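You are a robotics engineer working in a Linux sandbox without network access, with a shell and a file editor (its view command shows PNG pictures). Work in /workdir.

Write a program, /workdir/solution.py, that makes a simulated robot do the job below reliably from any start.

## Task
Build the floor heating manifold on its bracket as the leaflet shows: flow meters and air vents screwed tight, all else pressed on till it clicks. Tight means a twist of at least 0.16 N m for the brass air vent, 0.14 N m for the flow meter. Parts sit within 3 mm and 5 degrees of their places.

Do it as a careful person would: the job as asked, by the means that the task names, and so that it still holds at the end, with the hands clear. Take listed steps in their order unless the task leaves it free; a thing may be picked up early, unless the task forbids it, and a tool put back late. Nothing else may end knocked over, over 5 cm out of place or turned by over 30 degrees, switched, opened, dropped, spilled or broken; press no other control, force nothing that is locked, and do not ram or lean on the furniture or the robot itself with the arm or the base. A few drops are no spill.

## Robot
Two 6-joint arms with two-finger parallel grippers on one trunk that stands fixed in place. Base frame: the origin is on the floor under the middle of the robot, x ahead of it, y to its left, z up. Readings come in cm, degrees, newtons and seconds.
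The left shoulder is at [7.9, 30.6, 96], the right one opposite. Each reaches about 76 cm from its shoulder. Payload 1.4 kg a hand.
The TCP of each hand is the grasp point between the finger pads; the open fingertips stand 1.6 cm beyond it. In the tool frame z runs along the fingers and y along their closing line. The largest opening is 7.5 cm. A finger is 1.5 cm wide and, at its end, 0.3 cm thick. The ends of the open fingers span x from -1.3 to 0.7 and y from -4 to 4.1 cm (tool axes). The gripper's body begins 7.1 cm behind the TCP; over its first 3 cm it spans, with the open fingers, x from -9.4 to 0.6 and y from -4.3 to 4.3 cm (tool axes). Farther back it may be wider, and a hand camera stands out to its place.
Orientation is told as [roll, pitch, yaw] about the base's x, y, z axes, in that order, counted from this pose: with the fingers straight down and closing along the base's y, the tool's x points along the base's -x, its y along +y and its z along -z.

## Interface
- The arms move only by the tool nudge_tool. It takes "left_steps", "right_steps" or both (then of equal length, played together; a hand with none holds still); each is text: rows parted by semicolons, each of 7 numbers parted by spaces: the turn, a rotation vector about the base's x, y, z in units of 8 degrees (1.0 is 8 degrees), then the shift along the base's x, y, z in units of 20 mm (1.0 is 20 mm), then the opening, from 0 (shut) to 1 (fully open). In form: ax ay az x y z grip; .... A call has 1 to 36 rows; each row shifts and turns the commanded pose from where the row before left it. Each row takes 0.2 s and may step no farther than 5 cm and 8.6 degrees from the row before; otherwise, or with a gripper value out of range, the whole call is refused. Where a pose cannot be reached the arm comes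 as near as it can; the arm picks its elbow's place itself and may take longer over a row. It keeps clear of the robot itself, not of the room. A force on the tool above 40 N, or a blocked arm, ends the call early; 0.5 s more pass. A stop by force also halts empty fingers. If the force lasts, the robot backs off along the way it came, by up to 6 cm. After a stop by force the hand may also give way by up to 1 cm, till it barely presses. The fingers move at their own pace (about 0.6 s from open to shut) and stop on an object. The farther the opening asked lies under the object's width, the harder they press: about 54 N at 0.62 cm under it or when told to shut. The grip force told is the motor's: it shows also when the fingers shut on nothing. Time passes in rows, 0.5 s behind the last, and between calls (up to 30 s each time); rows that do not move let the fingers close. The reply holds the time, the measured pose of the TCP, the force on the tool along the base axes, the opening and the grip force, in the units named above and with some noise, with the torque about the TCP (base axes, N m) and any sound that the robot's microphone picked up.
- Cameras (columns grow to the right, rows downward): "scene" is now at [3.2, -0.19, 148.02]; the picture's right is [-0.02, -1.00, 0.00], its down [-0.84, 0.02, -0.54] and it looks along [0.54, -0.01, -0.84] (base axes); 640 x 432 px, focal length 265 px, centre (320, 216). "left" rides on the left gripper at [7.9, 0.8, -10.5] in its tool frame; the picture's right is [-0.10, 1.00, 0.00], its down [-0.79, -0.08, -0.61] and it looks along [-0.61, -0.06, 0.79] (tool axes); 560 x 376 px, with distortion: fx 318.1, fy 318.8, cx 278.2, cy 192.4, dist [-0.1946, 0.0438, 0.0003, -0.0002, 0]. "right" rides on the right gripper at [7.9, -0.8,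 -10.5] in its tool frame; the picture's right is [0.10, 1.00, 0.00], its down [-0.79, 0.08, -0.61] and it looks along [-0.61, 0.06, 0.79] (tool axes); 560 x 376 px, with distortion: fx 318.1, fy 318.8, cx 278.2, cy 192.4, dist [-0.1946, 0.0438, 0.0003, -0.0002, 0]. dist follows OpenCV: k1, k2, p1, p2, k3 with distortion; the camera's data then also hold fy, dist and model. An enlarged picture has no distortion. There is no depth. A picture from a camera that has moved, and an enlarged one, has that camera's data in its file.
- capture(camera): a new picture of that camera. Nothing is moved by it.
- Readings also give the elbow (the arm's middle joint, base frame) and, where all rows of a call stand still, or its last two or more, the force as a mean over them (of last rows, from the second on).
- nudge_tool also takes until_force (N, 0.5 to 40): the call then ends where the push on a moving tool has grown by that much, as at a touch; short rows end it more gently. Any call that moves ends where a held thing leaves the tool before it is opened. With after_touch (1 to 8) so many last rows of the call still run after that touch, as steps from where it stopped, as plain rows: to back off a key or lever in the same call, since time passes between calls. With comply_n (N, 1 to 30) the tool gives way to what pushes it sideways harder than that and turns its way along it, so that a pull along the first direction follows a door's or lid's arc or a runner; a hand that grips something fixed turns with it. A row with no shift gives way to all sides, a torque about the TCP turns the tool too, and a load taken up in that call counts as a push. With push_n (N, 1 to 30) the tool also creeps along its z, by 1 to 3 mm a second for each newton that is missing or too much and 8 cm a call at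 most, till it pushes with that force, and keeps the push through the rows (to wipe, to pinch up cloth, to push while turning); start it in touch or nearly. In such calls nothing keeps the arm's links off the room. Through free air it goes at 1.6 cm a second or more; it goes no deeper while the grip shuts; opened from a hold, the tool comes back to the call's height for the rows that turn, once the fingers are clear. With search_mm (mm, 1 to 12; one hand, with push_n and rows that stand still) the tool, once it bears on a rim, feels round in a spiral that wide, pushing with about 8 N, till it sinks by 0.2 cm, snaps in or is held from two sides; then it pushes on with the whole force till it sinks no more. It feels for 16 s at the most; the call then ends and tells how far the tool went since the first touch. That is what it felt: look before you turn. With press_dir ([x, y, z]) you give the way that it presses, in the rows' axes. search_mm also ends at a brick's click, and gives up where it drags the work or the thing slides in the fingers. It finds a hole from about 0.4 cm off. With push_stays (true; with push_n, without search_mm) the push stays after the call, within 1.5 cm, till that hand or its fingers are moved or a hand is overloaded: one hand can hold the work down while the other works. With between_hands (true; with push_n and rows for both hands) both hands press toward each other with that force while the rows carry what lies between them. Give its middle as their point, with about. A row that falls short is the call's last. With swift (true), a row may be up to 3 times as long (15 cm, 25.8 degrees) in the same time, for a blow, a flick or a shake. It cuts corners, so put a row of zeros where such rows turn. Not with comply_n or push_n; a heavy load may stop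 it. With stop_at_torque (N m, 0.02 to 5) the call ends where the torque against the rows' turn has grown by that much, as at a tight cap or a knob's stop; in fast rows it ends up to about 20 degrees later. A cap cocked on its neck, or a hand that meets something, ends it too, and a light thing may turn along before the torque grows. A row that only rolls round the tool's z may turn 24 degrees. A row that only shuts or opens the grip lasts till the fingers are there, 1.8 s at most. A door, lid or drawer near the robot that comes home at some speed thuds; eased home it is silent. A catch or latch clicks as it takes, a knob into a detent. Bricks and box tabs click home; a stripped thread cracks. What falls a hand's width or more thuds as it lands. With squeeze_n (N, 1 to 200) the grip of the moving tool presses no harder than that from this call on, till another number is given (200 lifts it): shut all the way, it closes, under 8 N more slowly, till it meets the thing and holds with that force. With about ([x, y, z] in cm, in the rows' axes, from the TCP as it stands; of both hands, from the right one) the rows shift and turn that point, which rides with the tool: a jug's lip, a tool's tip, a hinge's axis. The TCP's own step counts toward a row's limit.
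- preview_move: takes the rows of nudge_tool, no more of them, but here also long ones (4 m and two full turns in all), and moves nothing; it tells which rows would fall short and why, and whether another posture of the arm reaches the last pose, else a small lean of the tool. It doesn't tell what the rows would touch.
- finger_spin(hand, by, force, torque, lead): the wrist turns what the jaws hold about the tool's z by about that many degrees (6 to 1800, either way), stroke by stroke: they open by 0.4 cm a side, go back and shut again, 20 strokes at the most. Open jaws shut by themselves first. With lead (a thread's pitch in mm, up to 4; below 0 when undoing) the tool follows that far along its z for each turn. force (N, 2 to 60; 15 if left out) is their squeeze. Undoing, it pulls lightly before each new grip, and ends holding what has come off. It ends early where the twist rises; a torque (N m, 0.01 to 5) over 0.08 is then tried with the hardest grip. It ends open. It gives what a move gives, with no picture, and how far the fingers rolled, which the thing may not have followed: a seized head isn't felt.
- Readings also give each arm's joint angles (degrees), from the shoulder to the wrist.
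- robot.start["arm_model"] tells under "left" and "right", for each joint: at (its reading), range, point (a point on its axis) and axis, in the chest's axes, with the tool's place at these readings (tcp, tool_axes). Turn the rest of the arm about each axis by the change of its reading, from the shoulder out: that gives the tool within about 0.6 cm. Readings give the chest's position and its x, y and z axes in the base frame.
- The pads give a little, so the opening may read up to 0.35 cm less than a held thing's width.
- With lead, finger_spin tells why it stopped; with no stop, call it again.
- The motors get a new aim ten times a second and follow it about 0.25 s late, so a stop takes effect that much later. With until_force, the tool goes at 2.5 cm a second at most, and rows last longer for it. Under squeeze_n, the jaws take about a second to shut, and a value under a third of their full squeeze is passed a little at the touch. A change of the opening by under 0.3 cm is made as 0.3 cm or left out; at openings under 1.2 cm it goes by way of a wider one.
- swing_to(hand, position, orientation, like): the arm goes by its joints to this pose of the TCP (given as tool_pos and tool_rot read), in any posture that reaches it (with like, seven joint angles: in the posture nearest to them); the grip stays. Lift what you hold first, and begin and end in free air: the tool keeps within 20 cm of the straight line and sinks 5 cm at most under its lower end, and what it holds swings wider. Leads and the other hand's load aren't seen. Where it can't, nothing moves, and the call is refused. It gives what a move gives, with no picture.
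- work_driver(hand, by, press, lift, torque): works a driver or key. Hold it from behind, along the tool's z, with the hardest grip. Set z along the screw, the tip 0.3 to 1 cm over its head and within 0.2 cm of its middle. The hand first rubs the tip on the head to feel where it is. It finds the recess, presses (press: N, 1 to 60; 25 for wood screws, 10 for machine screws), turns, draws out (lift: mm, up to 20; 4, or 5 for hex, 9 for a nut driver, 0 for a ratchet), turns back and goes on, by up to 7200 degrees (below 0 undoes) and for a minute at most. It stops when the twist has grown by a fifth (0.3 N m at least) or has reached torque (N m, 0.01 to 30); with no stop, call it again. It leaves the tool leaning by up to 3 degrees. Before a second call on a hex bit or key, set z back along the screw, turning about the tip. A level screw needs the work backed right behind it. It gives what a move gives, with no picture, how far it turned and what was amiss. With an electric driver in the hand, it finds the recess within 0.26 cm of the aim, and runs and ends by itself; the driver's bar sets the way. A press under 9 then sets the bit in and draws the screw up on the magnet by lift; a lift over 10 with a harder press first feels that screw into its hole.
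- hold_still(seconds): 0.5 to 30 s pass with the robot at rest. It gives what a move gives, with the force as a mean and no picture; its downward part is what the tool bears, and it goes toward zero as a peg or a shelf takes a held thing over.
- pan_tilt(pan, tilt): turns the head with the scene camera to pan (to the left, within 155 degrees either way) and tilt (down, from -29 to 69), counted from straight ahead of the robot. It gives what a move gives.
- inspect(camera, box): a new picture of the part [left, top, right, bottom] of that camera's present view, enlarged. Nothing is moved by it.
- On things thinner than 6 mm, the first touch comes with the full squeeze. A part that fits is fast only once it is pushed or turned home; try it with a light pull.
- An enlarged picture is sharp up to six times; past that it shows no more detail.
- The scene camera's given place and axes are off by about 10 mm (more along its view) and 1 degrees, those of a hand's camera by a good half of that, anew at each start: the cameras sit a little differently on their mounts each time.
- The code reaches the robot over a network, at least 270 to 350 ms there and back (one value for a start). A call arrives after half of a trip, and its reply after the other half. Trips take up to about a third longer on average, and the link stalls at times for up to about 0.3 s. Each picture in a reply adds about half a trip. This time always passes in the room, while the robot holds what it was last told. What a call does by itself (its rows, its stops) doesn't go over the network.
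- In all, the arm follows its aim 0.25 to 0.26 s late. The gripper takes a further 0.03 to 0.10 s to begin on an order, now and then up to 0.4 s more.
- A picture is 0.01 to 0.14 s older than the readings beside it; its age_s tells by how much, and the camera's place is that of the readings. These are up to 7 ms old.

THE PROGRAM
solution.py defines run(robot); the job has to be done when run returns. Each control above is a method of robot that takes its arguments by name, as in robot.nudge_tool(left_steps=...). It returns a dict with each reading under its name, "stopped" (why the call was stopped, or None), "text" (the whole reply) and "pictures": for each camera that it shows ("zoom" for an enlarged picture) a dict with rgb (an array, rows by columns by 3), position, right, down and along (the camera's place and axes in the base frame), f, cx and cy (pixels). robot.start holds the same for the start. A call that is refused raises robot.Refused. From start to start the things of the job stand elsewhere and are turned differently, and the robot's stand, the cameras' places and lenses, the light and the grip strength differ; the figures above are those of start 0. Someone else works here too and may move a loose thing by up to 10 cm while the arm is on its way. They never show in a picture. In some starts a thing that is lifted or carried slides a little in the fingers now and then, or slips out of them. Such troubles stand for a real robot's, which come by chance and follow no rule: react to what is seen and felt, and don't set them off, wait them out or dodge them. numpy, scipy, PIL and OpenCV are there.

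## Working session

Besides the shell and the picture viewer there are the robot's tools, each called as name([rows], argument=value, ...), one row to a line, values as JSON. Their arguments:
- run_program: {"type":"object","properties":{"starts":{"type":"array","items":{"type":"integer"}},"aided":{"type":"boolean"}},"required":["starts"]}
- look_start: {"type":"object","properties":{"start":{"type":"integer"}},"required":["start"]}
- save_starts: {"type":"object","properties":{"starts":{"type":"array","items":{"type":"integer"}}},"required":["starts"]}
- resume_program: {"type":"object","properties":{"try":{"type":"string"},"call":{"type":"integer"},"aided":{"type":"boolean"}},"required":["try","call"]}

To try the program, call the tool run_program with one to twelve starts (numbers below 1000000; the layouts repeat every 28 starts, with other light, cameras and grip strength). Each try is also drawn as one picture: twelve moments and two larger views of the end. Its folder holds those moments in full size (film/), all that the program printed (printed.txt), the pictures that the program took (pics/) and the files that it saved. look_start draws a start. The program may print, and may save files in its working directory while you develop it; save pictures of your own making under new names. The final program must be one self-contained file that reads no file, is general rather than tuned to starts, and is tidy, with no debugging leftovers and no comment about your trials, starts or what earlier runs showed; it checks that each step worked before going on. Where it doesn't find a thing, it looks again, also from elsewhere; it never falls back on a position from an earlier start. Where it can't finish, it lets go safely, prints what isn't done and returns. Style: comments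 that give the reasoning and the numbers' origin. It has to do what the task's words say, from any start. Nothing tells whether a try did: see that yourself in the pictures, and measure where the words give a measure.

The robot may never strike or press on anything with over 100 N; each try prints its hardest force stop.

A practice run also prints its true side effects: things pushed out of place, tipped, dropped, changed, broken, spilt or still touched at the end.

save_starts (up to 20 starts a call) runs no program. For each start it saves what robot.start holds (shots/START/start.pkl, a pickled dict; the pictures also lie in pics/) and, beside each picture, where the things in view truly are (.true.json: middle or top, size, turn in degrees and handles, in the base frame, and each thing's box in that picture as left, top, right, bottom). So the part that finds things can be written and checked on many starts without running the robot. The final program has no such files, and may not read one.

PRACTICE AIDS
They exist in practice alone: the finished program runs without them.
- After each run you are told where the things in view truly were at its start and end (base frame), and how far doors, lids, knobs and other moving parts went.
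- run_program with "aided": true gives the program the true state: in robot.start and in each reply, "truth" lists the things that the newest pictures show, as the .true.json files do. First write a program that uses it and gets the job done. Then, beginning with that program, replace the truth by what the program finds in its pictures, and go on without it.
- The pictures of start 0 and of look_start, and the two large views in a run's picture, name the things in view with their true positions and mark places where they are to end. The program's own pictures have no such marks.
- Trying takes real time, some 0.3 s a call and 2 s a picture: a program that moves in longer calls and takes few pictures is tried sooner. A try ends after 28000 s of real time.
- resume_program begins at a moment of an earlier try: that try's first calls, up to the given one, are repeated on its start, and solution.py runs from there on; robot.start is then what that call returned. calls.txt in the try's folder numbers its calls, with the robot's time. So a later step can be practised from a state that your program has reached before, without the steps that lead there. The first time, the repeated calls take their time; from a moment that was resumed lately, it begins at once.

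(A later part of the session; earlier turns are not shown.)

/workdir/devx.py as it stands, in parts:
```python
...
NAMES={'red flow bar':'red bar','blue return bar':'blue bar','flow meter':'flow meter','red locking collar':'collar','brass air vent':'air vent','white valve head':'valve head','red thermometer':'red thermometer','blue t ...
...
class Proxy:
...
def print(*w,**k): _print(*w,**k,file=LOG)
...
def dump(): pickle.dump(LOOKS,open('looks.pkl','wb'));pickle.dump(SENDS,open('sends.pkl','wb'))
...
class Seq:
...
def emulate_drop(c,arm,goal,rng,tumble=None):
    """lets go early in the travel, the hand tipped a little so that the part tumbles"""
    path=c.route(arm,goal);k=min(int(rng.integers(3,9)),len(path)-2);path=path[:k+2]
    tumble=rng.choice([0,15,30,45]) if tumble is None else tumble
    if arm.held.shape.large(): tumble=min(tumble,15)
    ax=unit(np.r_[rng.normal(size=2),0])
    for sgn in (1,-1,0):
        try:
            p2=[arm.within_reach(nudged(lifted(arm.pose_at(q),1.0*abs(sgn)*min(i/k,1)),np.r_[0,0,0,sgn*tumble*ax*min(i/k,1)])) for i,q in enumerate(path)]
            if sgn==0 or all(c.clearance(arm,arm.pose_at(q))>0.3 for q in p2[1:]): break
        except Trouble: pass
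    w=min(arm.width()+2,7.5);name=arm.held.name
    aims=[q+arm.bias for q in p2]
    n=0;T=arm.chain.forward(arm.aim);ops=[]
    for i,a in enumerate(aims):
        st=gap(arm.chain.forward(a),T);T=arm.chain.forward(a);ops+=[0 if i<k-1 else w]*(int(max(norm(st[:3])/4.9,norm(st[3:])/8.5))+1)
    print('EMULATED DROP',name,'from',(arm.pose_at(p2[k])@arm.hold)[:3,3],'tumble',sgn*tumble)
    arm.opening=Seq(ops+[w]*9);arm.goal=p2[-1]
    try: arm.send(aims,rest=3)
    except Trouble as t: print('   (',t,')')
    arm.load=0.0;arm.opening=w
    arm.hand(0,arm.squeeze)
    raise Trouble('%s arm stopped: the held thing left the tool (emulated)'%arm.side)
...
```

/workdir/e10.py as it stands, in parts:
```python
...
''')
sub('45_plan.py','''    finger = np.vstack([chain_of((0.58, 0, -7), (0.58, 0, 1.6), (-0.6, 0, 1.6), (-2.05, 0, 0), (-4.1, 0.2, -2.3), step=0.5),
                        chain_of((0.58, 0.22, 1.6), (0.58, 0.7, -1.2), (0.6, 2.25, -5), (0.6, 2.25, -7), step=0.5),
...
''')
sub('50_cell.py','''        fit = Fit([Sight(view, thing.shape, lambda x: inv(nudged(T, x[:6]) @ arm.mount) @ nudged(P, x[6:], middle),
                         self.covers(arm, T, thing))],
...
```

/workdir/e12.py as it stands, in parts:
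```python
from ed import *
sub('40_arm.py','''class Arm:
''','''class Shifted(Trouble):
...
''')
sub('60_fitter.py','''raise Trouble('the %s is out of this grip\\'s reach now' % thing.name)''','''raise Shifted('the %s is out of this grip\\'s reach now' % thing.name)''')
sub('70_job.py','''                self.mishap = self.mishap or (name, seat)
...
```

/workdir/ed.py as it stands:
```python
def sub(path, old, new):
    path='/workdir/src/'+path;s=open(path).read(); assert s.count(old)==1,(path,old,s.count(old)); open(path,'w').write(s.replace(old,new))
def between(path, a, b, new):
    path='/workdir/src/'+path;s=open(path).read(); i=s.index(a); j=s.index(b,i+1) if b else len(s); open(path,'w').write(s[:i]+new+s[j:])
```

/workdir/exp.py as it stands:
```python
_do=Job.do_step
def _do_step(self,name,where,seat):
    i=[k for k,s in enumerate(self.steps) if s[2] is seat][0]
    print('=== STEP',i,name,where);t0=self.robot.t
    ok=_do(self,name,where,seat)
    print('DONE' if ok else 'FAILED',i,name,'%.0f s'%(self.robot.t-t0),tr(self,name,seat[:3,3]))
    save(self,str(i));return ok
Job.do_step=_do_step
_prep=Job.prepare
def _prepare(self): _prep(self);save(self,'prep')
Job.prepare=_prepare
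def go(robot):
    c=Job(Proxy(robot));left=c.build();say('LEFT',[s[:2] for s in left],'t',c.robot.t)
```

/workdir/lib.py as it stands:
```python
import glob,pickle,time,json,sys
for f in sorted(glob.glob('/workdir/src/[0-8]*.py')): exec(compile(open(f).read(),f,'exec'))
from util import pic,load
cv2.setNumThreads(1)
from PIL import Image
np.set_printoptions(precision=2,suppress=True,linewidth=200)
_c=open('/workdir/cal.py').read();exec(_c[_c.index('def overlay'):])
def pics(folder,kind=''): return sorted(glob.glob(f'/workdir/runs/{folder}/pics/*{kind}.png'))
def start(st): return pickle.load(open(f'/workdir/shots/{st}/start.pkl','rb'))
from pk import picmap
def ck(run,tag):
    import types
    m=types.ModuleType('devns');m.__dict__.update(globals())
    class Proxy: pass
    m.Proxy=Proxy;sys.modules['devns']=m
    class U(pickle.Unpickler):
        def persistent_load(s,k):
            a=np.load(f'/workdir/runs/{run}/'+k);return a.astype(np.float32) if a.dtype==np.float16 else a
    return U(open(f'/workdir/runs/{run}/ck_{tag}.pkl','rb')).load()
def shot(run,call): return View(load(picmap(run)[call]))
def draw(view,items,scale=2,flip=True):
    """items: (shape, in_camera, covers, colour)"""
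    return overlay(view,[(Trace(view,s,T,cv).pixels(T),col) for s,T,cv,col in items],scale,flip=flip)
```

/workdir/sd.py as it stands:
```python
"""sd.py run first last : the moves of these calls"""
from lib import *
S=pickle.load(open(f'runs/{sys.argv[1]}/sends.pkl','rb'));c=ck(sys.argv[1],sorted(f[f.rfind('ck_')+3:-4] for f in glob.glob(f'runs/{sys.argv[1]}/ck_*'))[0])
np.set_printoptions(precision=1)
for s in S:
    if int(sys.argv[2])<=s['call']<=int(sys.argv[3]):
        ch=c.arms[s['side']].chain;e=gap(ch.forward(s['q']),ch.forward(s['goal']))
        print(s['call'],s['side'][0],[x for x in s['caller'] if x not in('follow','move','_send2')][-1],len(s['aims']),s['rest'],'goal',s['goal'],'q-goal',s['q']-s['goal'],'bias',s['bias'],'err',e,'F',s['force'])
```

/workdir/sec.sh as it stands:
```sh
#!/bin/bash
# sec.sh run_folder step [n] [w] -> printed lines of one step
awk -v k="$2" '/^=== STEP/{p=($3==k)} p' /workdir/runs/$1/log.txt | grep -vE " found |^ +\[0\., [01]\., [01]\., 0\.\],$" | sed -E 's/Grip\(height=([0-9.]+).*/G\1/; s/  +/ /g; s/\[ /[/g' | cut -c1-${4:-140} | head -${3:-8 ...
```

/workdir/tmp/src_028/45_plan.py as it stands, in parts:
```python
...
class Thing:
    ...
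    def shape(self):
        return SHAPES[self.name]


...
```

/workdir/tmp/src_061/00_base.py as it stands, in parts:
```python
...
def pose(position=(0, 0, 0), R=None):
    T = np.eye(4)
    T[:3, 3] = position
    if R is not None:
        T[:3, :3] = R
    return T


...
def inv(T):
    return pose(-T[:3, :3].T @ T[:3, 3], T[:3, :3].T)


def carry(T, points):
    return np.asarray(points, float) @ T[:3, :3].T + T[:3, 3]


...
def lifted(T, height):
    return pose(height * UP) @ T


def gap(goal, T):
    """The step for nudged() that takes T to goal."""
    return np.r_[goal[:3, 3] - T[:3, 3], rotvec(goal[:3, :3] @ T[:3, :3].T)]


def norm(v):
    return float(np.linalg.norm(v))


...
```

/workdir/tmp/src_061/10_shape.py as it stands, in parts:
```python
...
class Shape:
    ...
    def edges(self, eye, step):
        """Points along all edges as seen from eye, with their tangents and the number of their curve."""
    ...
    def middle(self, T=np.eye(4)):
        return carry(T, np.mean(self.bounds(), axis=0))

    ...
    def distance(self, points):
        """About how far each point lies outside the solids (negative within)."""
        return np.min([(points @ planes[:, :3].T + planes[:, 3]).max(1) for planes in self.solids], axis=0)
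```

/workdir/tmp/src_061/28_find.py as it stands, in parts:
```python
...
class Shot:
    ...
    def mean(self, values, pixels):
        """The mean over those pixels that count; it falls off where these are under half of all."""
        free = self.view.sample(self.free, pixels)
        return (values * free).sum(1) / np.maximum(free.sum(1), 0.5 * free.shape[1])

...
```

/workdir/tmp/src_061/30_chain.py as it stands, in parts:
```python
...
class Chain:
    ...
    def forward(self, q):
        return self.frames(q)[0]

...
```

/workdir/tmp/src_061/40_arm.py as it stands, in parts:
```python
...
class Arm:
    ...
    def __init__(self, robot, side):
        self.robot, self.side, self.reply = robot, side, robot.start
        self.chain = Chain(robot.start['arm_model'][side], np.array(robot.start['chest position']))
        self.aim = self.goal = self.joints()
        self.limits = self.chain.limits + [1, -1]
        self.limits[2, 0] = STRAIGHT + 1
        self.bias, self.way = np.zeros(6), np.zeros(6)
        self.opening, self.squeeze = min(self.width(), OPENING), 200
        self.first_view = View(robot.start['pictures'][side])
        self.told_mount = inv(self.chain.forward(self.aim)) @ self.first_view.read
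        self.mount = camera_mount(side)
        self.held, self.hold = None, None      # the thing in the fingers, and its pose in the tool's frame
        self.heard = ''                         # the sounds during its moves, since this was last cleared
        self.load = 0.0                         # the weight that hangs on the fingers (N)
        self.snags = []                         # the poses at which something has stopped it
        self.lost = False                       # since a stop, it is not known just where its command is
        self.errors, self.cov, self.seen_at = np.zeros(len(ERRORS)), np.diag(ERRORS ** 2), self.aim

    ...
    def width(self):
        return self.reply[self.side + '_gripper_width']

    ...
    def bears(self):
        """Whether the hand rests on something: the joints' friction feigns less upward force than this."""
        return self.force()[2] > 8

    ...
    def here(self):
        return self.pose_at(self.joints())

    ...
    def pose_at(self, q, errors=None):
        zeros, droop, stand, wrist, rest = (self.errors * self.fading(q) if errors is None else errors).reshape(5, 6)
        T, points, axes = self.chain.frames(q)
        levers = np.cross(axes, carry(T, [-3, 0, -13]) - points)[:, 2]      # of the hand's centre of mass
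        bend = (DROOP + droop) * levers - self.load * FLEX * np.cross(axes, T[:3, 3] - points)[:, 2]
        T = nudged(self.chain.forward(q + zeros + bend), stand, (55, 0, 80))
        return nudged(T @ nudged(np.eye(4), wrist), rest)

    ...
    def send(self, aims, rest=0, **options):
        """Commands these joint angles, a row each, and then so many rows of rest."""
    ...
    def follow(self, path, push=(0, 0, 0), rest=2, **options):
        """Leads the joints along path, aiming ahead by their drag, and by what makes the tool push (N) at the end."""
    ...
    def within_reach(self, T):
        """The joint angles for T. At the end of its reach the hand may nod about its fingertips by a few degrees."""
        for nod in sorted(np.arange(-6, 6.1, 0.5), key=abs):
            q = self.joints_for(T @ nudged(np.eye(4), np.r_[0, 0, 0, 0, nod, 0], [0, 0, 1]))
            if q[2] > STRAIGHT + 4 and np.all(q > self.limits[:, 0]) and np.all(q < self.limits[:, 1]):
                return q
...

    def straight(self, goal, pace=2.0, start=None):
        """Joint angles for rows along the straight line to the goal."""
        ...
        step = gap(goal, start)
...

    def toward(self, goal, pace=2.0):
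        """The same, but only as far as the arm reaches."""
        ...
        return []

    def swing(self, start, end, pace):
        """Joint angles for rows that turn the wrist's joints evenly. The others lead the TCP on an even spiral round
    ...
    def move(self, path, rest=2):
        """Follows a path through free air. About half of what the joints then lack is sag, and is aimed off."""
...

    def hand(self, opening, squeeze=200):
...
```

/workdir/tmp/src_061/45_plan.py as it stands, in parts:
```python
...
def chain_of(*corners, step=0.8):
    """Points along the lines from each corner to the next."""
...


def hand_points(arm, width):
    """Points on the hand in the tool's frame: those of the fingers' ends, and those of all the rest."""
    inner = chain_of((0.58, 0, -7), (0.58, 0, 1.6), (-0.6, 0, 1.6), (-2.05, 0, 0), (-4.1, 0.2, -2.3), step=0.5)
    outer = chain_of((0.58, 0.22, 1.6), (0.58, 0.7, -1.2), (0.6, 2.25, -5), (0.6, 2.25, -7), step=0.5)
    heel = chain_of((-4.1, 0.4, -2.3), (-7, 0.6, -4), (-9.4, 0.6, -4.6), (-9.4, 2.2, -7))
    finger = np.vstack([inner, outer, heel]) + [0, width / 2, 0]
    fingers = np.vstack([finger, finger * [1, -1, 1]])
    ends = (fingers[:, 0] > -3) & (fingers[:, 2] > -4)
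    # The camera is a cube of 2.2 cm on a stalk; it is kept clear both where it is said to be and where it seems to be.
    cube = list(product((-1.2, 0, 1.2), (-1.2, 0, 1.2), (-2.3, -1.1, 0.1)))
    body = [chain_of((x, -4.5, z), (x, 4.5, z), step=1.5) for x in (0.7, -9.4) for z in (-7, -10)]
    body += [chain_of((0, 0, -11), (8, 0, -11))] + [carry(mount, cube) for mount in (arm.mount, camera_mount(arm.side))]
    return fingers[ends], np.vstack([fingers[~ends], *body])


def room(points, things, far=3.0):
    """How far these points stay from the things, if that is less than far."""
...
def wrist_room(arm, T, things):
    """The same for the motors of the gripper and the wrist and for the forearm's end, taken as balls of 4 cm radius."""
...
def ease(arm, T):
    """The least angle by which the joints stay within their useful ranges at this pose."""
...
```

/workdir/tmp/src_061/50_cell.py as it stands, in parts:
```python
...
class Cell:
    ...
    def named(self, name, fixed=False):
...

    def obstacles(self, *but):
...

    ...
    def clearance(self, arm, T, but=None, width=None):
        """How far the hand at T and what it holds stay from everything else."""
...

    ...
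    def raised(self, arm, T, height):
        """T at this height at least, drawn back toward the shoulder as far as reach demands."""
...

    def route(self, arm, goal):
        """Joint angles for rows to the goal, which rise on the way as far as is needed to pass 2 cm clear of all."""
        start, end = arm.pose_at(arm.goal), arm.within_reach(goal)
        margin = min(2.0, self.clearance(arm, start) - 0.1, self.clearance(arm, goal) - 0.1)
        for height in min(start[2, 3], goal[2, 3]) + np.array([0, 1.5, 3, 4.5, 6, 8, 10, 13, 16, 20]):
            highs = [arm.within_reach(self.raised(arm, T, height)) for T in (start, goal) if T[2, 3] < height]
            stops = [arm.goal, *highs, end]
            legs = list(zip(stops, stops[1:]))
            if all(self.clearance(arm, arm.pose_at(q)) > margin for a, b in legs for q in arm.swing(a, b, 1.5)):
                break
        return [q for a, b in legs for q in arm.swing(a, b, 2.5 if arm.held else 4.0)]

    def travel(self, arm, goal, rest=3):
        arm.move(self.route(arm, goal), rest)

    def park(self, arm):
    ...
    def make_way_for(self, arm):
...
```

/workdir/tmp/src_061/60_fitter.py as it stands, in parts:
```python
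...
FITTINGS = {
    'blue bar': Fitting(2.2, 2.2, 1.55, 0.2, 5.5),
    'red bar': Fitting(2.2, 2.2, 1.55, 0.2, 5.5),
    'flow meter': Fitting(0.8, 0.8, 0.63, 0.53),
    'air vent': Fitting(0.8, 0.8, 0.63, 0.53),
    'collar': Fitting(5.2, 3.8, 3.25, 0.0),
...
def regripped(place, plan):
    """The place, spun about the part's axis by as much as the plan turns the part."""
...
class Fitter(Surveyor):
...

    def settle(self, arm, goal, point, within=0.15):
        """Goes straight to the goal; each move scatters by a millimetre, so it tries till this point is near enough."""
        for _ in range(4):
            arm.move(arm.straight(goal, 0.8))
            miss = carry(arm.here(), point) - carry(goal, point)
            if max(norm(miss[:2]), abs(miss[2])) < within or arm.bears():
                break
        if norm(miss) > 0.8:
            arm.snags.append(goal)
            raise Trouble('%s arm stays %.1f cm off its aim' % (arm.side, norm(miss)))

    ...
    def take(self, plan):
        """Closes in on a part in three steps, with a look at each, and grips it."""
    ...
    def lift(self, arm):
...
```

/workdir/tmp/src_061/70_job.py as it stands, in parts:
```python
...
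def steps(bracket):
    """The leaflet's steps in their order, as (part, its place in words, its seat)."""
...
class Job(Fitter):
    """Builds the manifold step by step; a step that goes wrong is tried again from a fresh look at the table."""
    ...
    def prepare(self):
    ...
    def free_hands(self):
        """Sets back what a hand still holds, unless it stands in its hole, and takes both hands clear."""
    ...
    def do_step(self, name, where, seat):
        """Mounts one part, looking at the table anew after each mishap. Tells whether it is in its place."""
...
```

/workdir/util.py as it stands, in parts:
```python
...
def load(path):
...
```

```bash
cd /workdir; bash sec.sh 062_start23 8 32 170 | grep -v "  hand\|  held"; cat t10.py
```

```text
=== STEP 8 collar middle meter
[636 1441] plan 0.77 right collar [43.76 -14.18] 0.0 (0.3, 0.3, 3.3) 45 0.0 15.0 7.5
[639 1454] thing collar 0.79 135 [0.02 0.12 -0. -0. 0. 0. ]
[641 1458] thing collar 0.81 179 [-0. -0.1 0. 0.01 0.02 0. ]
[643 1460] thing collar 0.77 502 [-0. -0.02 -0. 0.01 -0.03 -0. ]
[644 1463] width 3.25
collar, middle meter: right arm stays 1.1 cm off its aim
[656 1491] held 0.79 0.83 [0.06 -0.01 -0.13 -0.17 0.06 0.15]
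[656 1491] hand 0.67 658 [0.1 -0.04 0.04 -0.03 0.04 0.25] 
[656 1491] off [0.1 -0.02 0.06 -0.22 -0.3 0.26]
[661 1499] hand 0.7 1103 [0.06 -0.2 -0.05 -0.14 0.33 0.07] 
[661 1499] thing collar 0.77 133 [0.28 0.04 0.04 -0.58 -0.02 -0.03]
[663 1505] occupant collar 0.01 [0.16 -0.04 0.41 -1.2 -4.22 -0. ]
[664 1505] occupant collar 0.06 [-0.06 -0.08 3.46 -2.94 -5.61 0. ]
[667 1505] candidate collar 0.82 [43.11 -13.96 76.4 ] 4.8
[669 1516] hand 0.67 490 [0.2 0.06 0.02 -0.2 -0.19 -0.05] 
[669 1516] examined collar 0.68 0.81 [44.17 -14.08 74.5 ] 2.81 [(np.float64(0.68), 3), (np.float64(0.63), 5), (np.float64(0.6), 0), (np.float64(0.49), 9), (np.float64(0.3
[669 1516] plan 0.79 right collar [37.92 0.09] 0.0 (0.3, 0.3, 3.3) 45 7.5 15.0 7.5
[671 1524] thing collar 0.84 136 [0.14 0.28 -0. 0. -0.02 -0. ]
[673 1528] thing collar 0.83 179 [0.05 -0.1 0. 0.02 -0.01 0. ]
[678 1535] thing collar 0.77 512 [-0.23 0.15 0. 0.03 -0.02 0. ]
[680 1538] thing collar 0.78 500 [-0.01 0.03 0. 0.03 0.02 0. ]
[681 1540] width 3.25
 [683] SAID ['heard: thud, thud', 'stopped in row 18 (right hand): the held thing left the tool; the commanded pose is now the measured one']
collar, middle meter: right arm stopped in row 18 (right hand): the held thing left the tool; the commanded pose is now the measured one
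[690 1560] occupant collar 0.01 [0.02 -0.05 0.21 -2.13 1.29 -0. ]
[691 1560] occupant collar 0.06 [-0.06 -0.09 3.46 -4.01 -5.7 -0. ]
[694 1560] candidate collar 0.82 [43.1 -13.96 76.41] 4.65
[696 1572] hand 0.66 470 [0.13 0.06 0.06 -0.2 -0.08 0.1 ] 
[696 1572] examined collar 0.68 0.81 [44.16 -14.09 74.53] 2.74 [(np.float64(0.68), 3), (np.float64(0.6), 6), (np.float64(0.6), 1), (np.float64(0.49), 9), (np.float64(0.31
[696 1572] candidate collar 0.0 [44.88 -15.85 76.56] 47.39
[696 1572] candidate collar 0.02 [46.15 -13.4 76.45] 56.85
from lib import *
import os
N={'flow meter':'flow meter','brass air vent':'air vent','red thermometer':'red thermometer','blue thermometer':'blue thermometer','white valve head':'valve head','red locking collar':'collar'}
def world(st):
    class RB: start=start(st)
    c=Job(RB);S=RB.start
    tr=json.load(open(f'shots/{st}/pics/000_scene.true.json'))['things']
    m,T=pickle.load(open(f'tmp/br{st}.pkl','rb'))[0]
    x=min((47.5,52.5),key=lambda v:abs(v-T[0,3]));y=min((-6.5,-1.5),key=lambda v:abs(v-T[1,3]))
    b=Thing('bracket',flat([x,y,74]));b.fixed=True
    c.things=[b]+[Thing(N[t['name']],flat(t['centre'][:2]+[74+KIT[N[t['name']]][1]]),True) for t in tr if t['name'] in N]
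    c.things+=[Thing(t['name'].split()[0]+' bar',flat(t['centre'][:2]+[76.6],t['yaw']+90)@pose([0,-.75,0]),True) for t in tr if t['name'].endswith(' bar')]
    bars=c.named('blue bar')+c.named('red bar')
    c.things.append(Thing('rest', flat([*(bars[0].pose + bars[1].pose)[:2, 3] / 2, TABLE], yaw_of(bars[0].pose))))
    v=[t for t in tr if 'vent' in t['name']]
    if len(v)==2:
        yaw=v[0]['yaw']+90;c.things.append(Thing('block',flat([*(np.array(v[0]['centre'])+v[1]['centre'])[:2]/2,74],yaw)@pose([-.25,0,0])))
    c.steps=steps(b.pose)
    spots=lattice(*map(np.arange,*REACH))+TABLE*UP
    bare=np.array([p[0]>33 and p[1]>-50 and p[1]<50 and room(p[None]+.3*UP,c.things)>1 for p in spots])
    c.bare,c.leeway=spots[bare],cKDTree(spots[~bare]).query(spots[bare])[0]
    return c,T
def job(st):
    c,T=world(st);out=['%d %s %s:'%(st,T[:2,3].round(),c.things[0].pose[:2,3])];t0=time.time()
    for name,where,seat in c.steps:
        p=c.plan(c.named(name),seat) if c.named(name) else None
        s=name[0]+name.split()[-1][0]
        if not c.named(name): s+='?'
        elif p: s+='%s%.0f/%d'%(p.arm.side[0].upper(),p.merit*100,p.tilt);c.things.remove(p.thing)
        else: s+='---';c.things.remove(c.named(name)[0])
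        th=Thing(name,seat);th.fixed=True
        if name in THREADED:
            k=c.best_stroke(th,lifted(seat,.26),p.arm if p else None);s+='(%d|%s%d/%d)'%(p.set_azimuth-p.end_azimuth if p else 0,k.arm.side[0].upper(),k.first-k.last,k.tilt)
        c.things.append(th);out.append(s)
    return ' '.join(out)+' %.0fs'%(time.time()-t0)
if __name__=='__main__':
    from multiprocessing import Pool
    with Pool(2) as p:
        for r in p.imap(job,map(int,sys.argv[1:])): print(r,flush=True)
```

```bash
cd /workdir; python sd.py 062_start23 640 653 | cut -c1-230; cat > t90.py <<'E'
# errors at the end of travels with a held thing; bias alternatives
from lib import *
import collections
np.set_printoptions(precision=1)
E=collections.defaultdict(list)
for f in sorted(glob.glob('runs/05[68]_*/sends.pkl')+glob.glob('runs/062_*/sends.pkl')):
    run=f.split('/')[1];S=pickle.load(open(f,'rb'));ch=ck(run,'prep').arms
    free={'left':np.zeros(6),'right':np.zeros(6)};slow={k:np.zeros(6) for k in free}
    for s in S:
        who=[x for x in s['caller'] if x not in('follow','move','_send2','_travel2')][-1]
        if who=='travel' and s['rest']==3 and len(s['aims']):
            k=s['side'];c=ch[k].chain;need=s['bias']+s['goal']-s['q']
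            def e(b): 
                P=gap(c.forward(s['goal']+b-need),c.forward(s['goal']));return P[:3]
            if s['held']:
                for n,b in(('now',s['bias']),('free',free[k]),('zero',0*need),('half',s['bias']/2),('slow',slow[k])): E[n,'bar' in s['held']].append(e(b))
                if norm(e(s['bias']))>1.3: print(run,s['call'],s['held'],e(s['bias']),s['bias'],e(free[k]))
            free[k]=free[k]+0.45*(need-free[k]);slow[k]=slow[k]+0.25*(need-slow[k])
for n,v in sorted(E.items()):
    v=np.array(v);d=np.linalg.norm(v,axis=1);print(n,len(v),'mean',v.mean(0).round(2),'rms %.2f p95 %.2f max %.2f minz %.2f'%(np.sqrt((d**2).mean()),np.percentile(d,95),d.max(),v[:,2].min()))
E
python t90.py
```

```text
640 r take 5 3 goal [ 29.5  29.7 131.7 -27.9 109.8  25.8] q-goal [-0.1  0.1 -0.2  0.2 -0.3 -0.3] bias [-0.1 -0.1 -0.1  0.1 -0.2 -0.1] err [ 0.   0.  -0.  -0.1  0.2  0.3] F [-1.1 -0.4  1. ]
642 r settle 2 2 goal [ 29.3  31.6 132.  -30.2 109.6  25.6] q-goal [-0.1 -0.   0.3 -0.3  0.   0.3] bias [-0.1 -0.2  0.  -0.  -0.1  0. ] err [-0.  -0.1 -0.   0.2 -0.1 -0.2] F [-0.2  0.1  1.1]
644 r hand 0 1 goal [ 29.3  31.6 132.2 -30.5 109.6  25.9] q-goal [-0.  -0.  -0.  -0.   0.1  0. ] bias [-0.  -0.2 -0.1  0.1 -0.1 -0.1] err [ 0.  -0.   0.  -0.  -0.  -0.1] F [-0.2  0.2  1.3]
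645 r lift 4 0 goal [ 29.2  26.4 131.8 -24.9 109.7  25.8] q-goal [-0.1 -0.1 -0.4  0.4  0.  -0. ] bias [-0.  -0.2 -0.1  0.1 -0.1 -0.1] err [ 0.2  0.   0.2  0.  -0.2 -0.1] F [ 1.1  0.  -2.1]
646 r travel 27 3 goal [29.3 50.7 45.4 33.7 99.5 14.8] q-goal [-0.1 -0.1 -0.1  0.4 -0.5 -0.1] bias [-0.  -0.2 -0.1  0.1 -0.1 -0.1] err [-0.1 -0.   0.   0.1  0.3  0.3] F [-0.1 -0.   0.6]
647 r settle 2 2 goal [29.3 50.4 47.6 31.9 99.5 14.8] q-goal [-0.   0.2 -1.   0.9  0.1  0.1] bias [-0.  -0.1 -0.  -0.   0.1 -0. ] err [ 0.  -0.   0.3 -0.   0.1 -0.2] F [-1.4 -0.7 -0.7]
648 r settle 1 2 goal [29.3 50.4 47.6 31.9 99.5 14.8] q-goal [-0.   0.   0.5 -0.8 -0.2 -0.2] bias [ 0.  -0.2  0.4 -0.5  0.  -0.1] err [ 0.1  0.1 -0.2  0.1 -0.2  0.2] F [4.2 2.2 0.4]
649 r settle 1 2 goal [29.3 50.4 47.6 31.9 99.5 14.8] q-goal [-0.  -0.1 -0.3  0.   0.2  0. ] bias [ 0.  -0.2  0.2 -0.1  0.1 -0. ] err [ 0.1 -0.   0.4  0.1 -0.5 -0.2] F [ 1.1  0.6 -0.4]
650 r settle 1 2 goal [29.3 50.4 47.6 31.9 99.5 14.8] q-goal [ 0.   0.1  1.3  0.1 -0.3  0. ] bias [ 0.  -0.2  0.3 -0.1  0.  -0. ] err [-0.4 -0.1 -1.  -0.5  1.3  0.2] F [2.5 1.6 0.2]
651 r hand 0 1 goal [29.4 50.5 48.8 32.  99.2 14.8] q-goal [0. 0. 0. 0. 0. 0.] bias [-0.  -0.2 -0.2 -0.2  0.1 -0. ] err [0. 0. 0. 0. 0. 0.] F [3.6 1.7 0.3]
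652 r lift 4 0 goal [29.3 51.8 40.7 38.8 99.2 14.8] q-goal [-0.1  0.1 -0.6 -0.1 -0.4 -0.1] bias [-0.  -0.2 -0.2 -0.2  0.1 -0. ] err [ 0.2  0.1  0.3  0.5 -0.4  0.2] F [-4.2 -2.4 -1.4]
653 r travel 21 3 goal [ 29.1  26.5 131.8 -25.1 109.4  25.9] q-goal [ 0.1 -0.1 -0.3  0.2  0.3  0.1] bias [-0.  -0.2 -0.2 -0.2  0.1 -0. ] err [ 0.1  0.   0.1 -0.1 -0.2 -0.2] F [-0.1 -0.1  1. ]
062_start26 688 collar [-1.8 -1.3 -1.5] [-0.2  0.3  0.1  4.5  1.5  0.8] [-0.4 -0.3 -0.1]
062_start26 771 collar [-1.1 -2.2 -1.4] [-0.9  0.6 -0.2  4.5  3.  -0.4] [-0.   0.   0.2]
062_start26 778 collar [0.2 1.9 0.6] [ 0.3  0.2 -0.2 -4.4 -2.9  0.6] [-0.1 -0.1 -0.1]
062_start26 820 collar [ 0.5 -1.3  0. ] [-0.4  0.5 -0.7  0.3  2.9 -1. ] [ 0.1 -0.1  0.1]
('free', False) 245 mean [-0.1 -0.  -0.1] rms 0.31 p95 0.54 max 0.82 minz -0.75
('free', True) 70 mean [ 0.  -0.1  0.1] rms 0.35 p95 0.58 max 0.79 minz -0.60
('half', False) 245 mean [-0.1 -0.  -0.2] rms 0.39 p95 0.66 max 1.60 minz -0.87
('half', True) 70 mean [ 0.  -0.1  0.2] rms 0.34 p95 0.51 max 0.76 minz -0.34
('now', False) 245 mean [-0.1 -0.  -0.1] rms 0.45 p95 0.67 max 2.82 minz -1.46
('now', True) 70 mean [-0.  -0.1  0.2] rms 0.38 p95 0.63 max 0.83 minz -0.52
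('slow', False) 245 mean [-0.1 -0.  -0.1] rms 0.29 p95 0.51 max 0.87 minz -0.78
('slow', True) 70 mean [ 0.  -0.1  0.1] rms 0.32 p95 0.53 max 0.77 minz -0.59
('zero', False) 245 mean [-0.1 -0.  -0.3] rms 0.40 p95 0.68 max 0.90 minz -0.81
('zero', True) 70 mean [ 0.1 -0.   0.2] rms 0.36 p95 0.59 max 0.73 minz -0.18
```

```bash
cd /workdir; cat > t91.py <<'E'
from lib import *
run='062_start26';c=ck(run,'8');S=pickle.load(open(f'runs/{run}/sends.pkl','rb'));arm=c.arms['right']
def face(w):
    rows=[chain_of((0.58,a,z),(x,b,z),step=0.7) for a,x,b,z in ((0.7,-3.1,0.3,-1.2),(1.2,-4.5,0.5,-2.5),(1.75,-6.3,0.75,-3.8),(2.25,-8,1.0,-5),(2.25,-9,1.6,-6),(2.25,-9.4,2.2,-7))]
    f=np.vstack(rows)+[0,w/2,0];return np.vstack([f,f*[1,-1,1]])
side=np.vstack([chain_of((0.7,y,z),(-9.4,y,z),step=1) for y in(-4.5,4.5) for z in(-7,-8.5,-10)])
for s in S:
    if s['side']=='right' and (656<s['call']<660 or 670<s['call']<686 or 734<=s['call']<=735):
        T=arm.pose_at(s['q']);ends,body=hand_points(arm,s['width']);th=[t for t in c.obstacles() if t.name!='collar']
        def r(P):
            d=[(room(carry(T,P),[t],5),t.name) for t in th];d,n=min(d);t=[t for t in th if t.name==n][0]
            k=t.shape.distance(carry(inv(t.pose)@T,P)).argmin();return '%.2f %s %s'%(d,n,P[k].round(1))
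        print(s['call'],s['force'].round(),'| ends',r(ends),'| body',r(body),'| face',r(face(s['width'])),'| side',r(side),'| wrist %.1f'%wrist_room(arm,T,th))
E
python t91.py
```

```text
657 [-7. -1.  6.] | ends 0.65 blue bar [ 0.6 -3.7 -2.9] | body 1.20 blue bar [ 0.6 -4.2 -4.2] | face -0.07 blue bar [-1.5 -3.8 -3.8] | side 2.30 blue bar [-1.1 -4.5 -7. ] | wrist 3.0
659 [-8.  3. 10.] | ends 0.80 blue bar [ 0.6 -4.  -3.7] | body 0.81 blue bar [ 0.6 -4.2 -4.2] | face -0.08 blue bar [-0.8 -3.8 -3.8] | side 1.60 blue bar [-2.1 -4.5 -7. ] | wrist 3.0
671 [-2.  2.  2.] | ends 0.43 table [ 0.6 -2.5  1.6] | body 1.10 blue bar [-5.8 -2.8 -3.3] | face 0.19 blue bar [-2.9 -3.6 -3.8] | side 2.65 blue bar [-3.  -4.5 -7. ] | wrist 3.0
672 [-2. -0.  2.] | ends 0.40 table [ 0.6 -2.5  1.6] | body 1.18 blue bar [-5.8 -2.8 -3.3] | face 0.23 blue bar [-2.9 -3.6 -3.8] | side 2.68 blue bar [-3.  -4.5 -7. ] | wrist 3.0
673 [ 3.  7. -0.] | ends 0.52 table [ 0.6 -2.5  1.6] | body 1.17 blue bar [-5.8 -2.8 -3.3] | face 0.16 blue bar [-2.9 -3.6 -3.8] | side 2.68 blue bar [-3.  -4.5 -7. ] | wrist 3.0
674 [-2.  1.  1.] | ends 0.38 table [ 0.6 -2.5  1.6] | body 1.10 blue bar [-5.8 -2.8 -3.3] | face 0.23 blue bar [-2.9 -3.6 -3.8] | side 2.65 blue bar [-3.  -4.5 -7. ] | wrist 3.0
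676 [5. 7. 1.] | ends 0.53 table [ 0.6 -2.5  1.6] | body 1.15 blue bar [-5.8 -2.8 -3.3] | face 0.28 blue bar [-2.9 -3.6 -3.8] | side 2.78 blue bar [-3.  -4.5 -7. ] | wrist 3.0
677 [2. 4. 2.] | ends 0.36 table [ 0.6 -2.5  1.6] | body 1.12 blue bar [-5.8 -2.8 -3.3] | face 0.27 blue bar [-3.5 -3.5 -3.8] | side 2.70 blue bar [-3.  -4.5 -7. ] | wrist 3.0
678 [2. 5. 0.] | ends 0.46 table [ 0.6 -2.5  1.6] | body 1.10 blue bar [-5.8 -2.8 -3.3] | face 0.25 blue bar [-3.5 -3.5 -3.8] | side 2.75 blue bar [-3.  -4.5 -7. ] | wrist 3.0
679 [4. 8. 4.] | ends 0.40 table [ 0.6 -2.5  1.6] | body 1.09 blue bar [-5.8 -2.8 -3.3] | face 0.23 blue bar [-3.5 -3.5 -3.8] | side 2.72 blue bar [-3.  -4.5 -7. ] | wrist 3.0
681 [2. 6. 2.] | ends 0.36 table [ 0.6 -2.5  1.6] | body 1.03 blue bar [-5.8 -2.8 -3.3] | face 0.18 blue bar [-3.5 -3.5 -3.8] | side 2.71 blue bar [-3.  -4.5 -7. ] | wrist 3.0
682 [5. 9. 0.] | ends 0.48 table [ 0.6 -2.5  1.6] | body 1.04 blue bar [-5.8 -2.8 -3.3] | face 0.19 blue bar [-3.5 -3.5 -3.8] | side 2.79 blue bar [-7.6 -4.5 -7. ] | wrist 3.0
683 [3. 7. 3.] | ends 0.32 table [ 0.6 -2.5  1.6] | body 1.02 blue bar [-5.8 -2.8 -3.3] | face 0.16 blue bar [-3.5 -3.5 -3.8] | side 2.74 blue bar [-3.  -4.5 -7. ] | wrist 3.0
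684 [3. 7. 2.] | ends 0.41 table [ 0.6 -2.5  1.6] | body 1.03 blue bar [-5.8 -2.8 -3.3] | face 0.18 blue bar [-3.5 -3.5 -3.8] | side 2.79 blue bar [-3.  -4.5 -7. ] | wrist 3.0
735 [ 2.  3. -0.] | ends 0.20 blue bar [-2.9 -2.4 -1. ] | body 0.18 blue bar [-3.8 -2.5 -2. ] | face 0.14 blue bar [-3.1 -2.6 -1.2] | side 2.75 blue bar [-5.7 -4.5 -7. ] | wrist 3.0
```

```bash
cd /workdir; ls shots | tr '\n' ' '; ls tmp/br*.pkl | tr '\n' ' '; echo; time python t10.py $(seq 0 17) > tmp/plan_before.txt; cut -c1-260 tmp/plan_before.txt
```

```text
0 1 10 11 12 13 14 15 16 17 2 3 4 5 6 7 8 9 tmp/br0.pkl tmp/br1.pkl tmp/br10.pkl tmp/br11.pkl tmp/br12.pkl tmp/br13.pkl tmp/br14.pkl tmp/br15.pkl tmp/br16.pkl tmp/br17.pkl tmp/br2.pkl tmp/br3.pkl tmp/br4.pkl tmp/br5.pkl tmp/br6.pkl tmp/br7.pkl tmp/br8.pkl tmp/br9.pkl 
Still running in the background as job /tmp/bash_jobs.1000/71ccaf1dc42b (pid 12891).
```

```bash
cd /workdir; cut -c1-260 tmp/plan_before.txt; ps aux --sort=-%cpu | head -5 | cut -c1-150
```

```text
0 [53. -6.] [52.5 -6.5]: bbL115/40 rbL78/55 fmR94/55(60|R82/55) fmR85/50(75|R97/60) fmR84/45(75|R105/60) avR107/50(75|R105/70) avR105/45(90|R120/45) ccL52/50 ccR104/45 ccR112/45 vhR69/50 vhR69/50 vhR69/50 rtR38/55 btR107/50 71s
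1 [51. -7.] [52.5 -6.5]: bbL114/40 rbL78/55 fmR94/55(60|R82/55) fmR85/50(75|R97/60) fmR85/45(75|R105/60) avR104/45(75|R105/70) avR109/50(97|R120/45) ccL52/50 ccR105/45 ccR112/45 vhR69/50 vhR69/50 vhR69/50 rtR38/55 btR107/50 70s
2 [52. -1.] [52.5 -1.5]: bbL119/40 rbL86/50 fmR83/60(52|L97/60) fmR95/55(60|R82/55) fmR103/50(67|R105/60) avR109/50(75|R105/70) avR102/45(82|R120/45) ccL77/45 ccR57/50 ccR94/45 vhR69/50 vhR69/50 vhR69/50 rtR4/60 btR101/50 72s
3 [48. -7.] [47.5 -6.5]: bbL119/40 rbL100/50 fmR90/40(60|R90/55) fmR90/35(60|R105/45) fmR103/35(75|R120/65) avR107/45(82|R120/40) avR109/45(97|R120/45) ccL112/45 ccR115/40 ccR116/40 vhR69/50 vhR69/50 vhR69/50 rtR103/50 btR107/50 73s
4 [53. -1.] [52.5 -1.5]: bbL119/40 rbL86/50 fmR83/60(52|L97/60) fmR95/55(60|R82/55) fmR103/55(75|R105/60) avR103/45(75|R105/70) avR109/50(90|R120/45) ccL76/45 ccR57/50 ccR94/45 vhR69/50 vhR69/50 vhR69/50 rtR4/60 btR101/50 68s
5 [53. -1.] [52.5 -1.5]: bbL119/40 rbL86/50 fmR83/60(52|L97/60) fmR95/55(60|R82/55) fmR103/55(75|R105/60) avR105/50(75|R105/70) avR109/50(90|R120/45) ccL76/45 ccR57/50 ccR95/45 vhR69/50 vhR69/50 vhR69/50 rtR4/60 btR101/50 69s
6 [53. -0.] [52.5 -1.5]: bbL119/40 rbL86/50 fmR83/60(52|L97/60) fmR95/55(60|R82/55) fmR103/50(67|R105/60) avR109/50(75|R105/70) avR105/45(82|R120/45) ccL77/45 ccR57/50 ccR95/45 vhR69/50 vhR69/50 vhR69/50 rtR4/60 btR101/50 66s
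7 [54. -5.] [52.5 -6.5]: bbL116/40 rbL79/55 fmR101/60(75|R82/55) fmR85/50(75|R97/60) fmR86/45(75|R105/60) avR109/50(75|R105/70) avR108/45(90|R120/45) ccL52/50 ccR105/45 ccR106/45 vhR69/50 vhR69/50 vhR69/50 rtR38/55 btR107/50 67s
8 [50. -1.] [47.5 -1.5]: bbL119/40 rbL109/45 fmR85/50(75|L112/55) fmR86/45(75|R97/50) fmR86/45(75|R120/60) avR109/50(82|R112/40) avR105/45(90|R120/45) ccL116/40 ccR32/50 cc--- vhR69/50 vhR69/50 vhR69/50 rtR49/55 btR106/50 71s
9 [52. -3.] [52.5 -1.5]: bbL119/40 rbL86/50 fmR83/60(52|L97/60) fmR95/55(60|R82/55) fmR103/55(75|R105/60) avR103/50(75|R105/70) avR109/45(82|R120/45) ccL76/45 ccR57/50 ccR94/45 vhR69/50 vhR69/50 vhR69/50 rtR4/60 btR101/50 65s
10 [54. -1.] [52.5 -1.5]: bbL119/40 rbL86/50 fmR83/60(52|L97/60) fmR95/55(60|R82/55) fmR103/50(67|R105/60) avR103/45(75|R105/70) avR107/45(82|R120/45) ccL77/45 ccR57/50 ccR83/45 vhR69/50 vhR69/50 vhR69/50 rtR4/60 btR101/50 66s
11 [46. -6.] [47.5 -6.5]: bbL118/40 rbL100/50 fmR89/40(60|R90/55) fmR90/35(60|R105/45) fmR104/35(75|R120/65) avR109/50(82|R120/40) avR106/45(97|R120/45) ccL112/45 ccR115/40 ccR116/40 vhR69/50 vhR69/50 vhR69/50 rtR103/50 btR107/50 68s
12 [54. -1.] [52.5 -1.5]: bbL119/40 rbL86/50 fmR80/60(52|L97/60) fmR95/55(60|R82/55) fmR104/55(75|R105/60) avR103/45(75|R105/70) avR108/45(82|R120/45) ccL76/45 ccR57/50 ccR95/45 vhR69/50 vhR69/50 vhR69/50 rtR4/60 btR101/50 70s
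13 [54. -5.] [52.5 -6.5]: bbL113/40 rbL78/55 fmR96/60(75|R82/55) fmR85/50(75|R97/60) fmR86/45(75|R105/60) avR109/50(75|R105/70) avR106/45(90|R120/45) ccR57/50 ccR106/45 ccR112/45 vhR69/50 vhR69/50 vhR69/50 rtR38/55 btR107/50 66s
14 [54. -1.] [52.5 -1.5]: bbL119/40 rbL86/50 fmR91/65(75|L97/60) fmR100/60(75|R82/55) fmR103/55(75|R105/60) avR109/50(75|R105/70) avR108/45(82|R120/45) ccL76/45 ccR57/50 ccR89/45 vhR69/50 vhR69/50 vhR69/50 rtR4/60 btR101/50 68s
15 [55. -0.] [52.5 -1.5]: bbL119/40 rbL86/50 fmR83/60(52|L97/60) fmR95/55(60|R82/55) fmR103/50(67|R105/60) avR109/50(75|R105/70) avR107/45(82|R120/45) ccL76/45 ccR57/50 ccR95/45 vhR69/50 vhR69/50 vhR68/55 rtR4/60 btR101/50 68s
USER       PID %CPU %MEM    VSZ   RSS TTY      STAT START   TIME COMMAND
root      4545  0.6  0.0      0     0 ?        I    07:28   4:25 [kdamond.0]
root         1  0.5  0.3  67456 14936 ?        S<Ll 01:28   5:45 /process_api --firecracker-init --addr 0.0.0.0:2024 --max-ws-buffer-size 32768 --bloc
```

```bash
cd /workdir; sleep 45; cat > e13.py <<'E'
from ed import *
between('45_plan.py','    inner = chain_of(','    fingers = np.vstack([finger, finger','''    inner = chain_of((0.58, 0, -7), (0.58, 0, 1.6), (-0.6, 0, 1.6), (-2.05, 0, 0), (-4.1, 0.2, -2.3), step=0.5)
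    outer = chain_of((0.58, 0.22, 1.6), (0.58, 0.7, -1.2), (0.6, 2.25, -5), (0.6, 2.25, -7), step=0.5)
    heel = chain_of((-4.1, 0.4, -2.3), (-7, 0.6, -4), (-9.4, 0.6, -4.6), (-9.4, 2.2, -7))
    # A finger's back is a wide plate: a corner could poke in between its edges.
    back = [chain_of((0.58, thick, z), (x, thin, z), step=1.1)[1:-1] for thick, x, thin, z in
            ((0.7, -3.1, 0.3, -1.2), (1.2, -4.5, 0.5, -2.5), (1.75, -6.3, 0.75, -3.8), (2.25, -8, 1.0, -5))]
    finger = np.vstack([inner, outer, heel, *back]) + [0, width / 2, 0]
''')
sub('45_plan.py','''    body = [chain_of((x, -4.5, z), (x, 4.5, z), step=1.5) for x in (0.7, -9.4) for z in (-7, -10)]
''','''    body = [chain_of((0.7, -4.5, z), (0.7, 4.5, z), (-9.4, 4.5, z), (-9.4, -4.5, z), (0.7, -4.5, z), step=1.5)
            for z in (-7, -10)]
''')
sub('40_arm.py','''        self.bias, self.way = np.zeros(6), np.zeros(6)
        self.opening, self.squeeze = min(''','''        self.bias, self.way = np.zeros(6), np.zeros(6)      # how far each joint is aimed off, and its way of late
        self.sag = np.zeros(6)                  # the part of the bias that long moves through free air agree on
        self.opening, self.squeeze = min(''')
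sub('50_cell.py','''        arm.move(self.route(arm, goal), rest)
''','''        """Goes anywhere. What the arm has aimed off since its last long move may stem from a touch, and is dropped."""
        path, arm.bias = self.route(arm, goal), arm.sag
        arm.move(path, rest)
        arm.sag = (arm.sag + arm.bias) / 2
''')
between('60_fitter.py','    def settle(','        if norm(miss) > 0.8:','''    def settle(self, arm, goal, point, within=0.15):
        """Goes straight to the goal; each move scatters by a millimetre, so it tries till this point is near enough."""
        for near in 3 * [within] + 3 * [0.4]:
            arm.move(arm.straight(goal, 0.8))
            miss = carry(arm.here(), point) - carry(goal, point)
            if max(norm(miss[:2]), abs(miss[2])) < near or arm.bears():
                break
''')
E
python e13.py; sed -n '/^def hand_points/,/^def room/p' src/45_plan.py; python t10.py 0 2 3 8 13 14 | cut -c1-260
```

```text
def hand_points(arm, width):
    """Points on the hand in the tool's frame: those of the fingers' ends, and those of all the rest."""
    inner = chain_of((0.58, 0, -7), (0.58, 0, 1.6), (-0.6, 0, 1.6), (-2.05, 0, 0), (-4.1, 0.2, -2.3), step=0.5)
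    outer = chain_of((0.58, 0.22, 1.6), (0.58, 0.7, -1.2), (0.6, 2.25, -5), (0.6, 2.25, -7), step=0.5)
    heel = chain_of((-4.1, 0.4, -2.3), (-7, 0.6, -4), (-9.4, 0.6, -4.6), (-9.4, 2.2, -7))
    # A finger's back is a wide plate: a corner could poke in between its edges.
    back = [chain_of((0.58, thick, z), (x, thin, z), step=1.1)[1:-1] for thick, x, thin, z in
            ((0.7, -3.1, 0.3, -1.2), (1.2, -4.5, 0.5, -2.5), (1.75, -6.3, 0.75, -3.8), (2.25, -8, 1.0, -5))]
    finger = np.vstack([inner, outer, heel, *back]) + [0, width / 2, 0]
    fingers = np.vstack([finger, finger * [1, -1, 1]])
    ends = (fingers[:, 0] > -3) & (fingers[:, 2] > -4)
    # The camera is a cube of 2.2 cm on a stalk; it is kept clear both where it is said to be and where it seems to be.
    cube = list(product((-1.2, 0, 1.2), (-1.2, 0, 1.2), (-2.3, -1.1, 0.1)))
    body = [chain_of((0.7, -4.5, z), (0.7, 4.5, z), (-9.4, 4.5, z), (-9.4, -4.5, z), (0.7, -4.5, z), step=1.5)
            for z in (-7, -10)]
    body += [chain_of((0, 0, -11), (8, 0, -11))] + [carry(mount, cube) for mount in (arm.mount, camera_mount(arm.side))]
    return fingers[ends], np.vstack([fingers[~ends], *body])


def room(points, things, far=3.0):
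0 [53. -6.] [52.5 -6.5]: bbL115/40 rbL78/55 fmR94/55(60|R82/55) fmR85/50(75|R90/55) fmR84/45(75|R90/55) avR107/50(75|R105/70) avR104/45(90|R120/45) ccL52/50 ccR90/45 ccR107/45 vhR69/50 vhR69/50 vhR69/50 rtR38/55 btR107/50 71s
2 [52. -1.] [52.5 -1.5]: bbL119/40 rbL86/50 fmR83/60(52|L97/60) fmR95/55(60|R82/55) fmR103/50(67|R90/55) avR109/50(75|R105/70) avR102/45(82|R120/45) ccL77/45 ccR57/50 ccR94/45 vhR69/50 vhR69/50 vhR69/50 rtR4/60 btR101/50 74s
3 [48. -7.] [47.5 -6.5]: bbL119/40 rbL100/50 fmR86/45(75|R90/55) fmR101/40(75|R105/45) fmR103/35(75|R105/55) avR107/45(82|R120/40) avR109/45(97|R120/45) ccL112/45 ccR114/40 ccR115/40 vhR69/50 vhR69/50 vhR69/50 rtR102/50 btR107/50 80s
8 [50. -1.] [47.5 -1.5]: bbL119/40 rbL109/45 fmR85/50(75|L112/55) fmR86/45(75|R105/50) fmR86/45(75|R105/55) avR109/50(82|R112/40) avR105/45(90|R120/45) ccL116/40 ccR32/50 cc--- vhR69/50 vhR69/50 vhR69/50 rtR49/55 btR106/50 86s
13 [54. -5.] [52.5 -6.5]: bbL113/40 rbL78/55 fmR96/60(75|R82/55) fmR85/50(75|R90/55) fmR86/45(75|R90/55) avR109/50(75|R105/70) avR106/45(90|R120/45) ccR57/50 ccR92/45 ccR107/45 vhR69/50 vhR69/50 vhR69/50 rtR38/55 btR107/50 70s
14 [54. -1.] [52.5 -1.5]: bbL119/40 rbL86/50 fmR91/65(75|L97/60) fmR100/60(75|R82/55) fmR103/55(75|R90/55) avR109/50(75|R105/70) avR108/45(82|R120/45) ccL76/45 ccR57/50 ccR76/45 vhR69/50 vhR69/50 vhR69/50 rtR4/60 btR101/50 72s
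```

```bash
cd /workdir; cat > e14.py <<'E'
from ed import *
between('50_cell.py','    def route(','    def travel(','''    def route(self, arm, first, goal):
        """Joint angles for rows from first to the goal, which rise as far as is needed to pass 2 cm clear of all."""
        start, end = arm.pose_at(first), arm.within_reach(goal)
        margin = min(2.0, self.clearance(arm, start) - 0.1, self.clearance(arm, goal) - 0.1)
        for height in min(start[2, 3], goal[2, 3]) + np.array([0, 1.5, 3, 4.5, 6, 8, 10, 13, 16, 20]):
            highs = [arm.within_reach(self.raised(arm, T, height)) for T in (start, goal) if T[2, 3] < height]
            stops = [first, *highs, end]
            legs = list(zip(stops, stops[1:]))
            if all(self.clearance(arm, arm.pose_at(q)) > margin for a, b in legs for q in arm.swing(a, b, 1.5)):
                break
        return [q for a, b in legs for q in arm.swing(a, b, 2.5 if arm.held else 4.0)]

''')
sub('50_cell.py','path, arm.bias = self.route(arm, goal), arm.sag','path, arm.bias = self.route(arm, arm.goal, goal), arm.sag')
E
python e14.py; sed -i 's/path=c.route(arm,goal);k=/path=c.route(arm,arm.goal,goal);k=/' devx.py
cat > tmp/exp_drop.py <<'E'
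def low_route(c,arm,goal):
    start=arm.pose_at(arm.goal)
    for back in range(4,30):
        via=pose([-back,0,start[2,3]-goal[2,3]])@goal
        if ease(arm,via)>3 and c.clearance(arm,via)>1.8 and c.clearance(arm,lifted(via,4))>1.8 and c.clearance(arm,lifted(via,8))>1.8:
            a=c.route(arm,arm.goal,via);top=c.raised(arm,via,goal[2,3])
            b=c.route(arm,a[-1],top);return a+b+c.route(arm,b[-1],goal)
def drop_at(c,arm,path,rng):
    aims=[];arm.bias=arm.sag;send=arm.send;arm.send=lambda a,*x,**k:aims.extend(a);arm.follow(path);del arm.send
    n=len(aims);k=int(rng.integers(0,n));aims=aims[:k+3];w=min(arm.width()+1.5,7.5)
    T=arm.chain.forward(arm.aim);ops=[]
    for i,a in enumerate(aims):
        st=gap(arm.chain.forward(a),T);T=arm.chain.forward(a);ops+=[0 if i<k else w]*(int(max(norm(st[:3])/4.9,norm(st[3:])/8.5))+1)
    P=[(arm.pose_at(aims[min(max(i,0),len(aims)-1)])@arm.hold)[:3,3] for i in(k-1,k,k+1)]
    arm.opening=Seq(ops+[w]*9);arm.goal=aims[-1]-arm.bias
    try: arm.send(aims,rest=3)
    except Trouble as t: pass
    arm.held=None;arm.load=0.0;arm.opening=w;arm.hand(w)
    return k,n,P[1],(P[2]-P[0])/.4
def go(robot):
    c=Job(Proxy(robot));c.prepare();rng=np.random.default_rng(int(abs(c.things[-1].pose[0,3])*1e4))
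    for s in c.steps[:2]: c.do_step(*s)
    B=c.things[0].pose;out=[]
    def seen(name):
        c.robot.capture(camera='scene');return [(np.array(t['centre']),t['tilt']) for t in c.robot.truth if NAMES.get(t['name'])==name]
    for i in (7,8,9,10,11,12,2,3,4,5,6,13,14):
        name,where,seat=c.steps[i]
        try:
            things=sorted(c.named(name),key=lambda t:norm((t.pose-seat)[:2,3]))
            plan=c.plan(things[:1],seat) or c.plan(things,seat)
            if not plan: continue
            arm=plan.arm;c.park(arm);c.make_way_for(arm);before=seen(name);c.take(plan);c.lift(arm)
            goal=lifted(regripped(seat,plan),FITTINGS[name].clear+1.2)@inv(arm.hold)
            kind='low' if rng.random()<.5 else 'now'
            path=kind=='low' and low_route(c,arm,goal)
            if not path: kind,path='now',c.route(arm,arm.goal,goal)
            k,n,P,v=drop_at(c,arm,path,rng);c.things.remove(plan.thing)
            arm.move(arm.toward(lifted(arm.here(),4)));c.park(arm);c.robot.hold_still(seconds=2)
            o=plan.thing.middle();before=[b for b in before if norm(b[0]-o)>1.5]
            new=[a for a in seen(name) if all(norm(a[0]-b[0])>.5 for b in before)]
            out.append(dict(name=name,kind=kind,k=k,n=n,P=P,v=v,B=B,new=new,o=o));print('DROP',name,kind,k,n,P-B[:3,3],v,new)
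        except Trouble as t:
            print('TROUBLE',name,t);c.things=[x for x in c.things if not(plan and x is plan.thing)]
            for a in c.arms.values(): a.held=None
            c.free_hands()
    pickle.dump(out,open('drops.pkl','wb'))
E
cat tmp/exp_full.py tmp/exp_drop.py > exp.py; ./mk.sh
```

```text
(no output)
```

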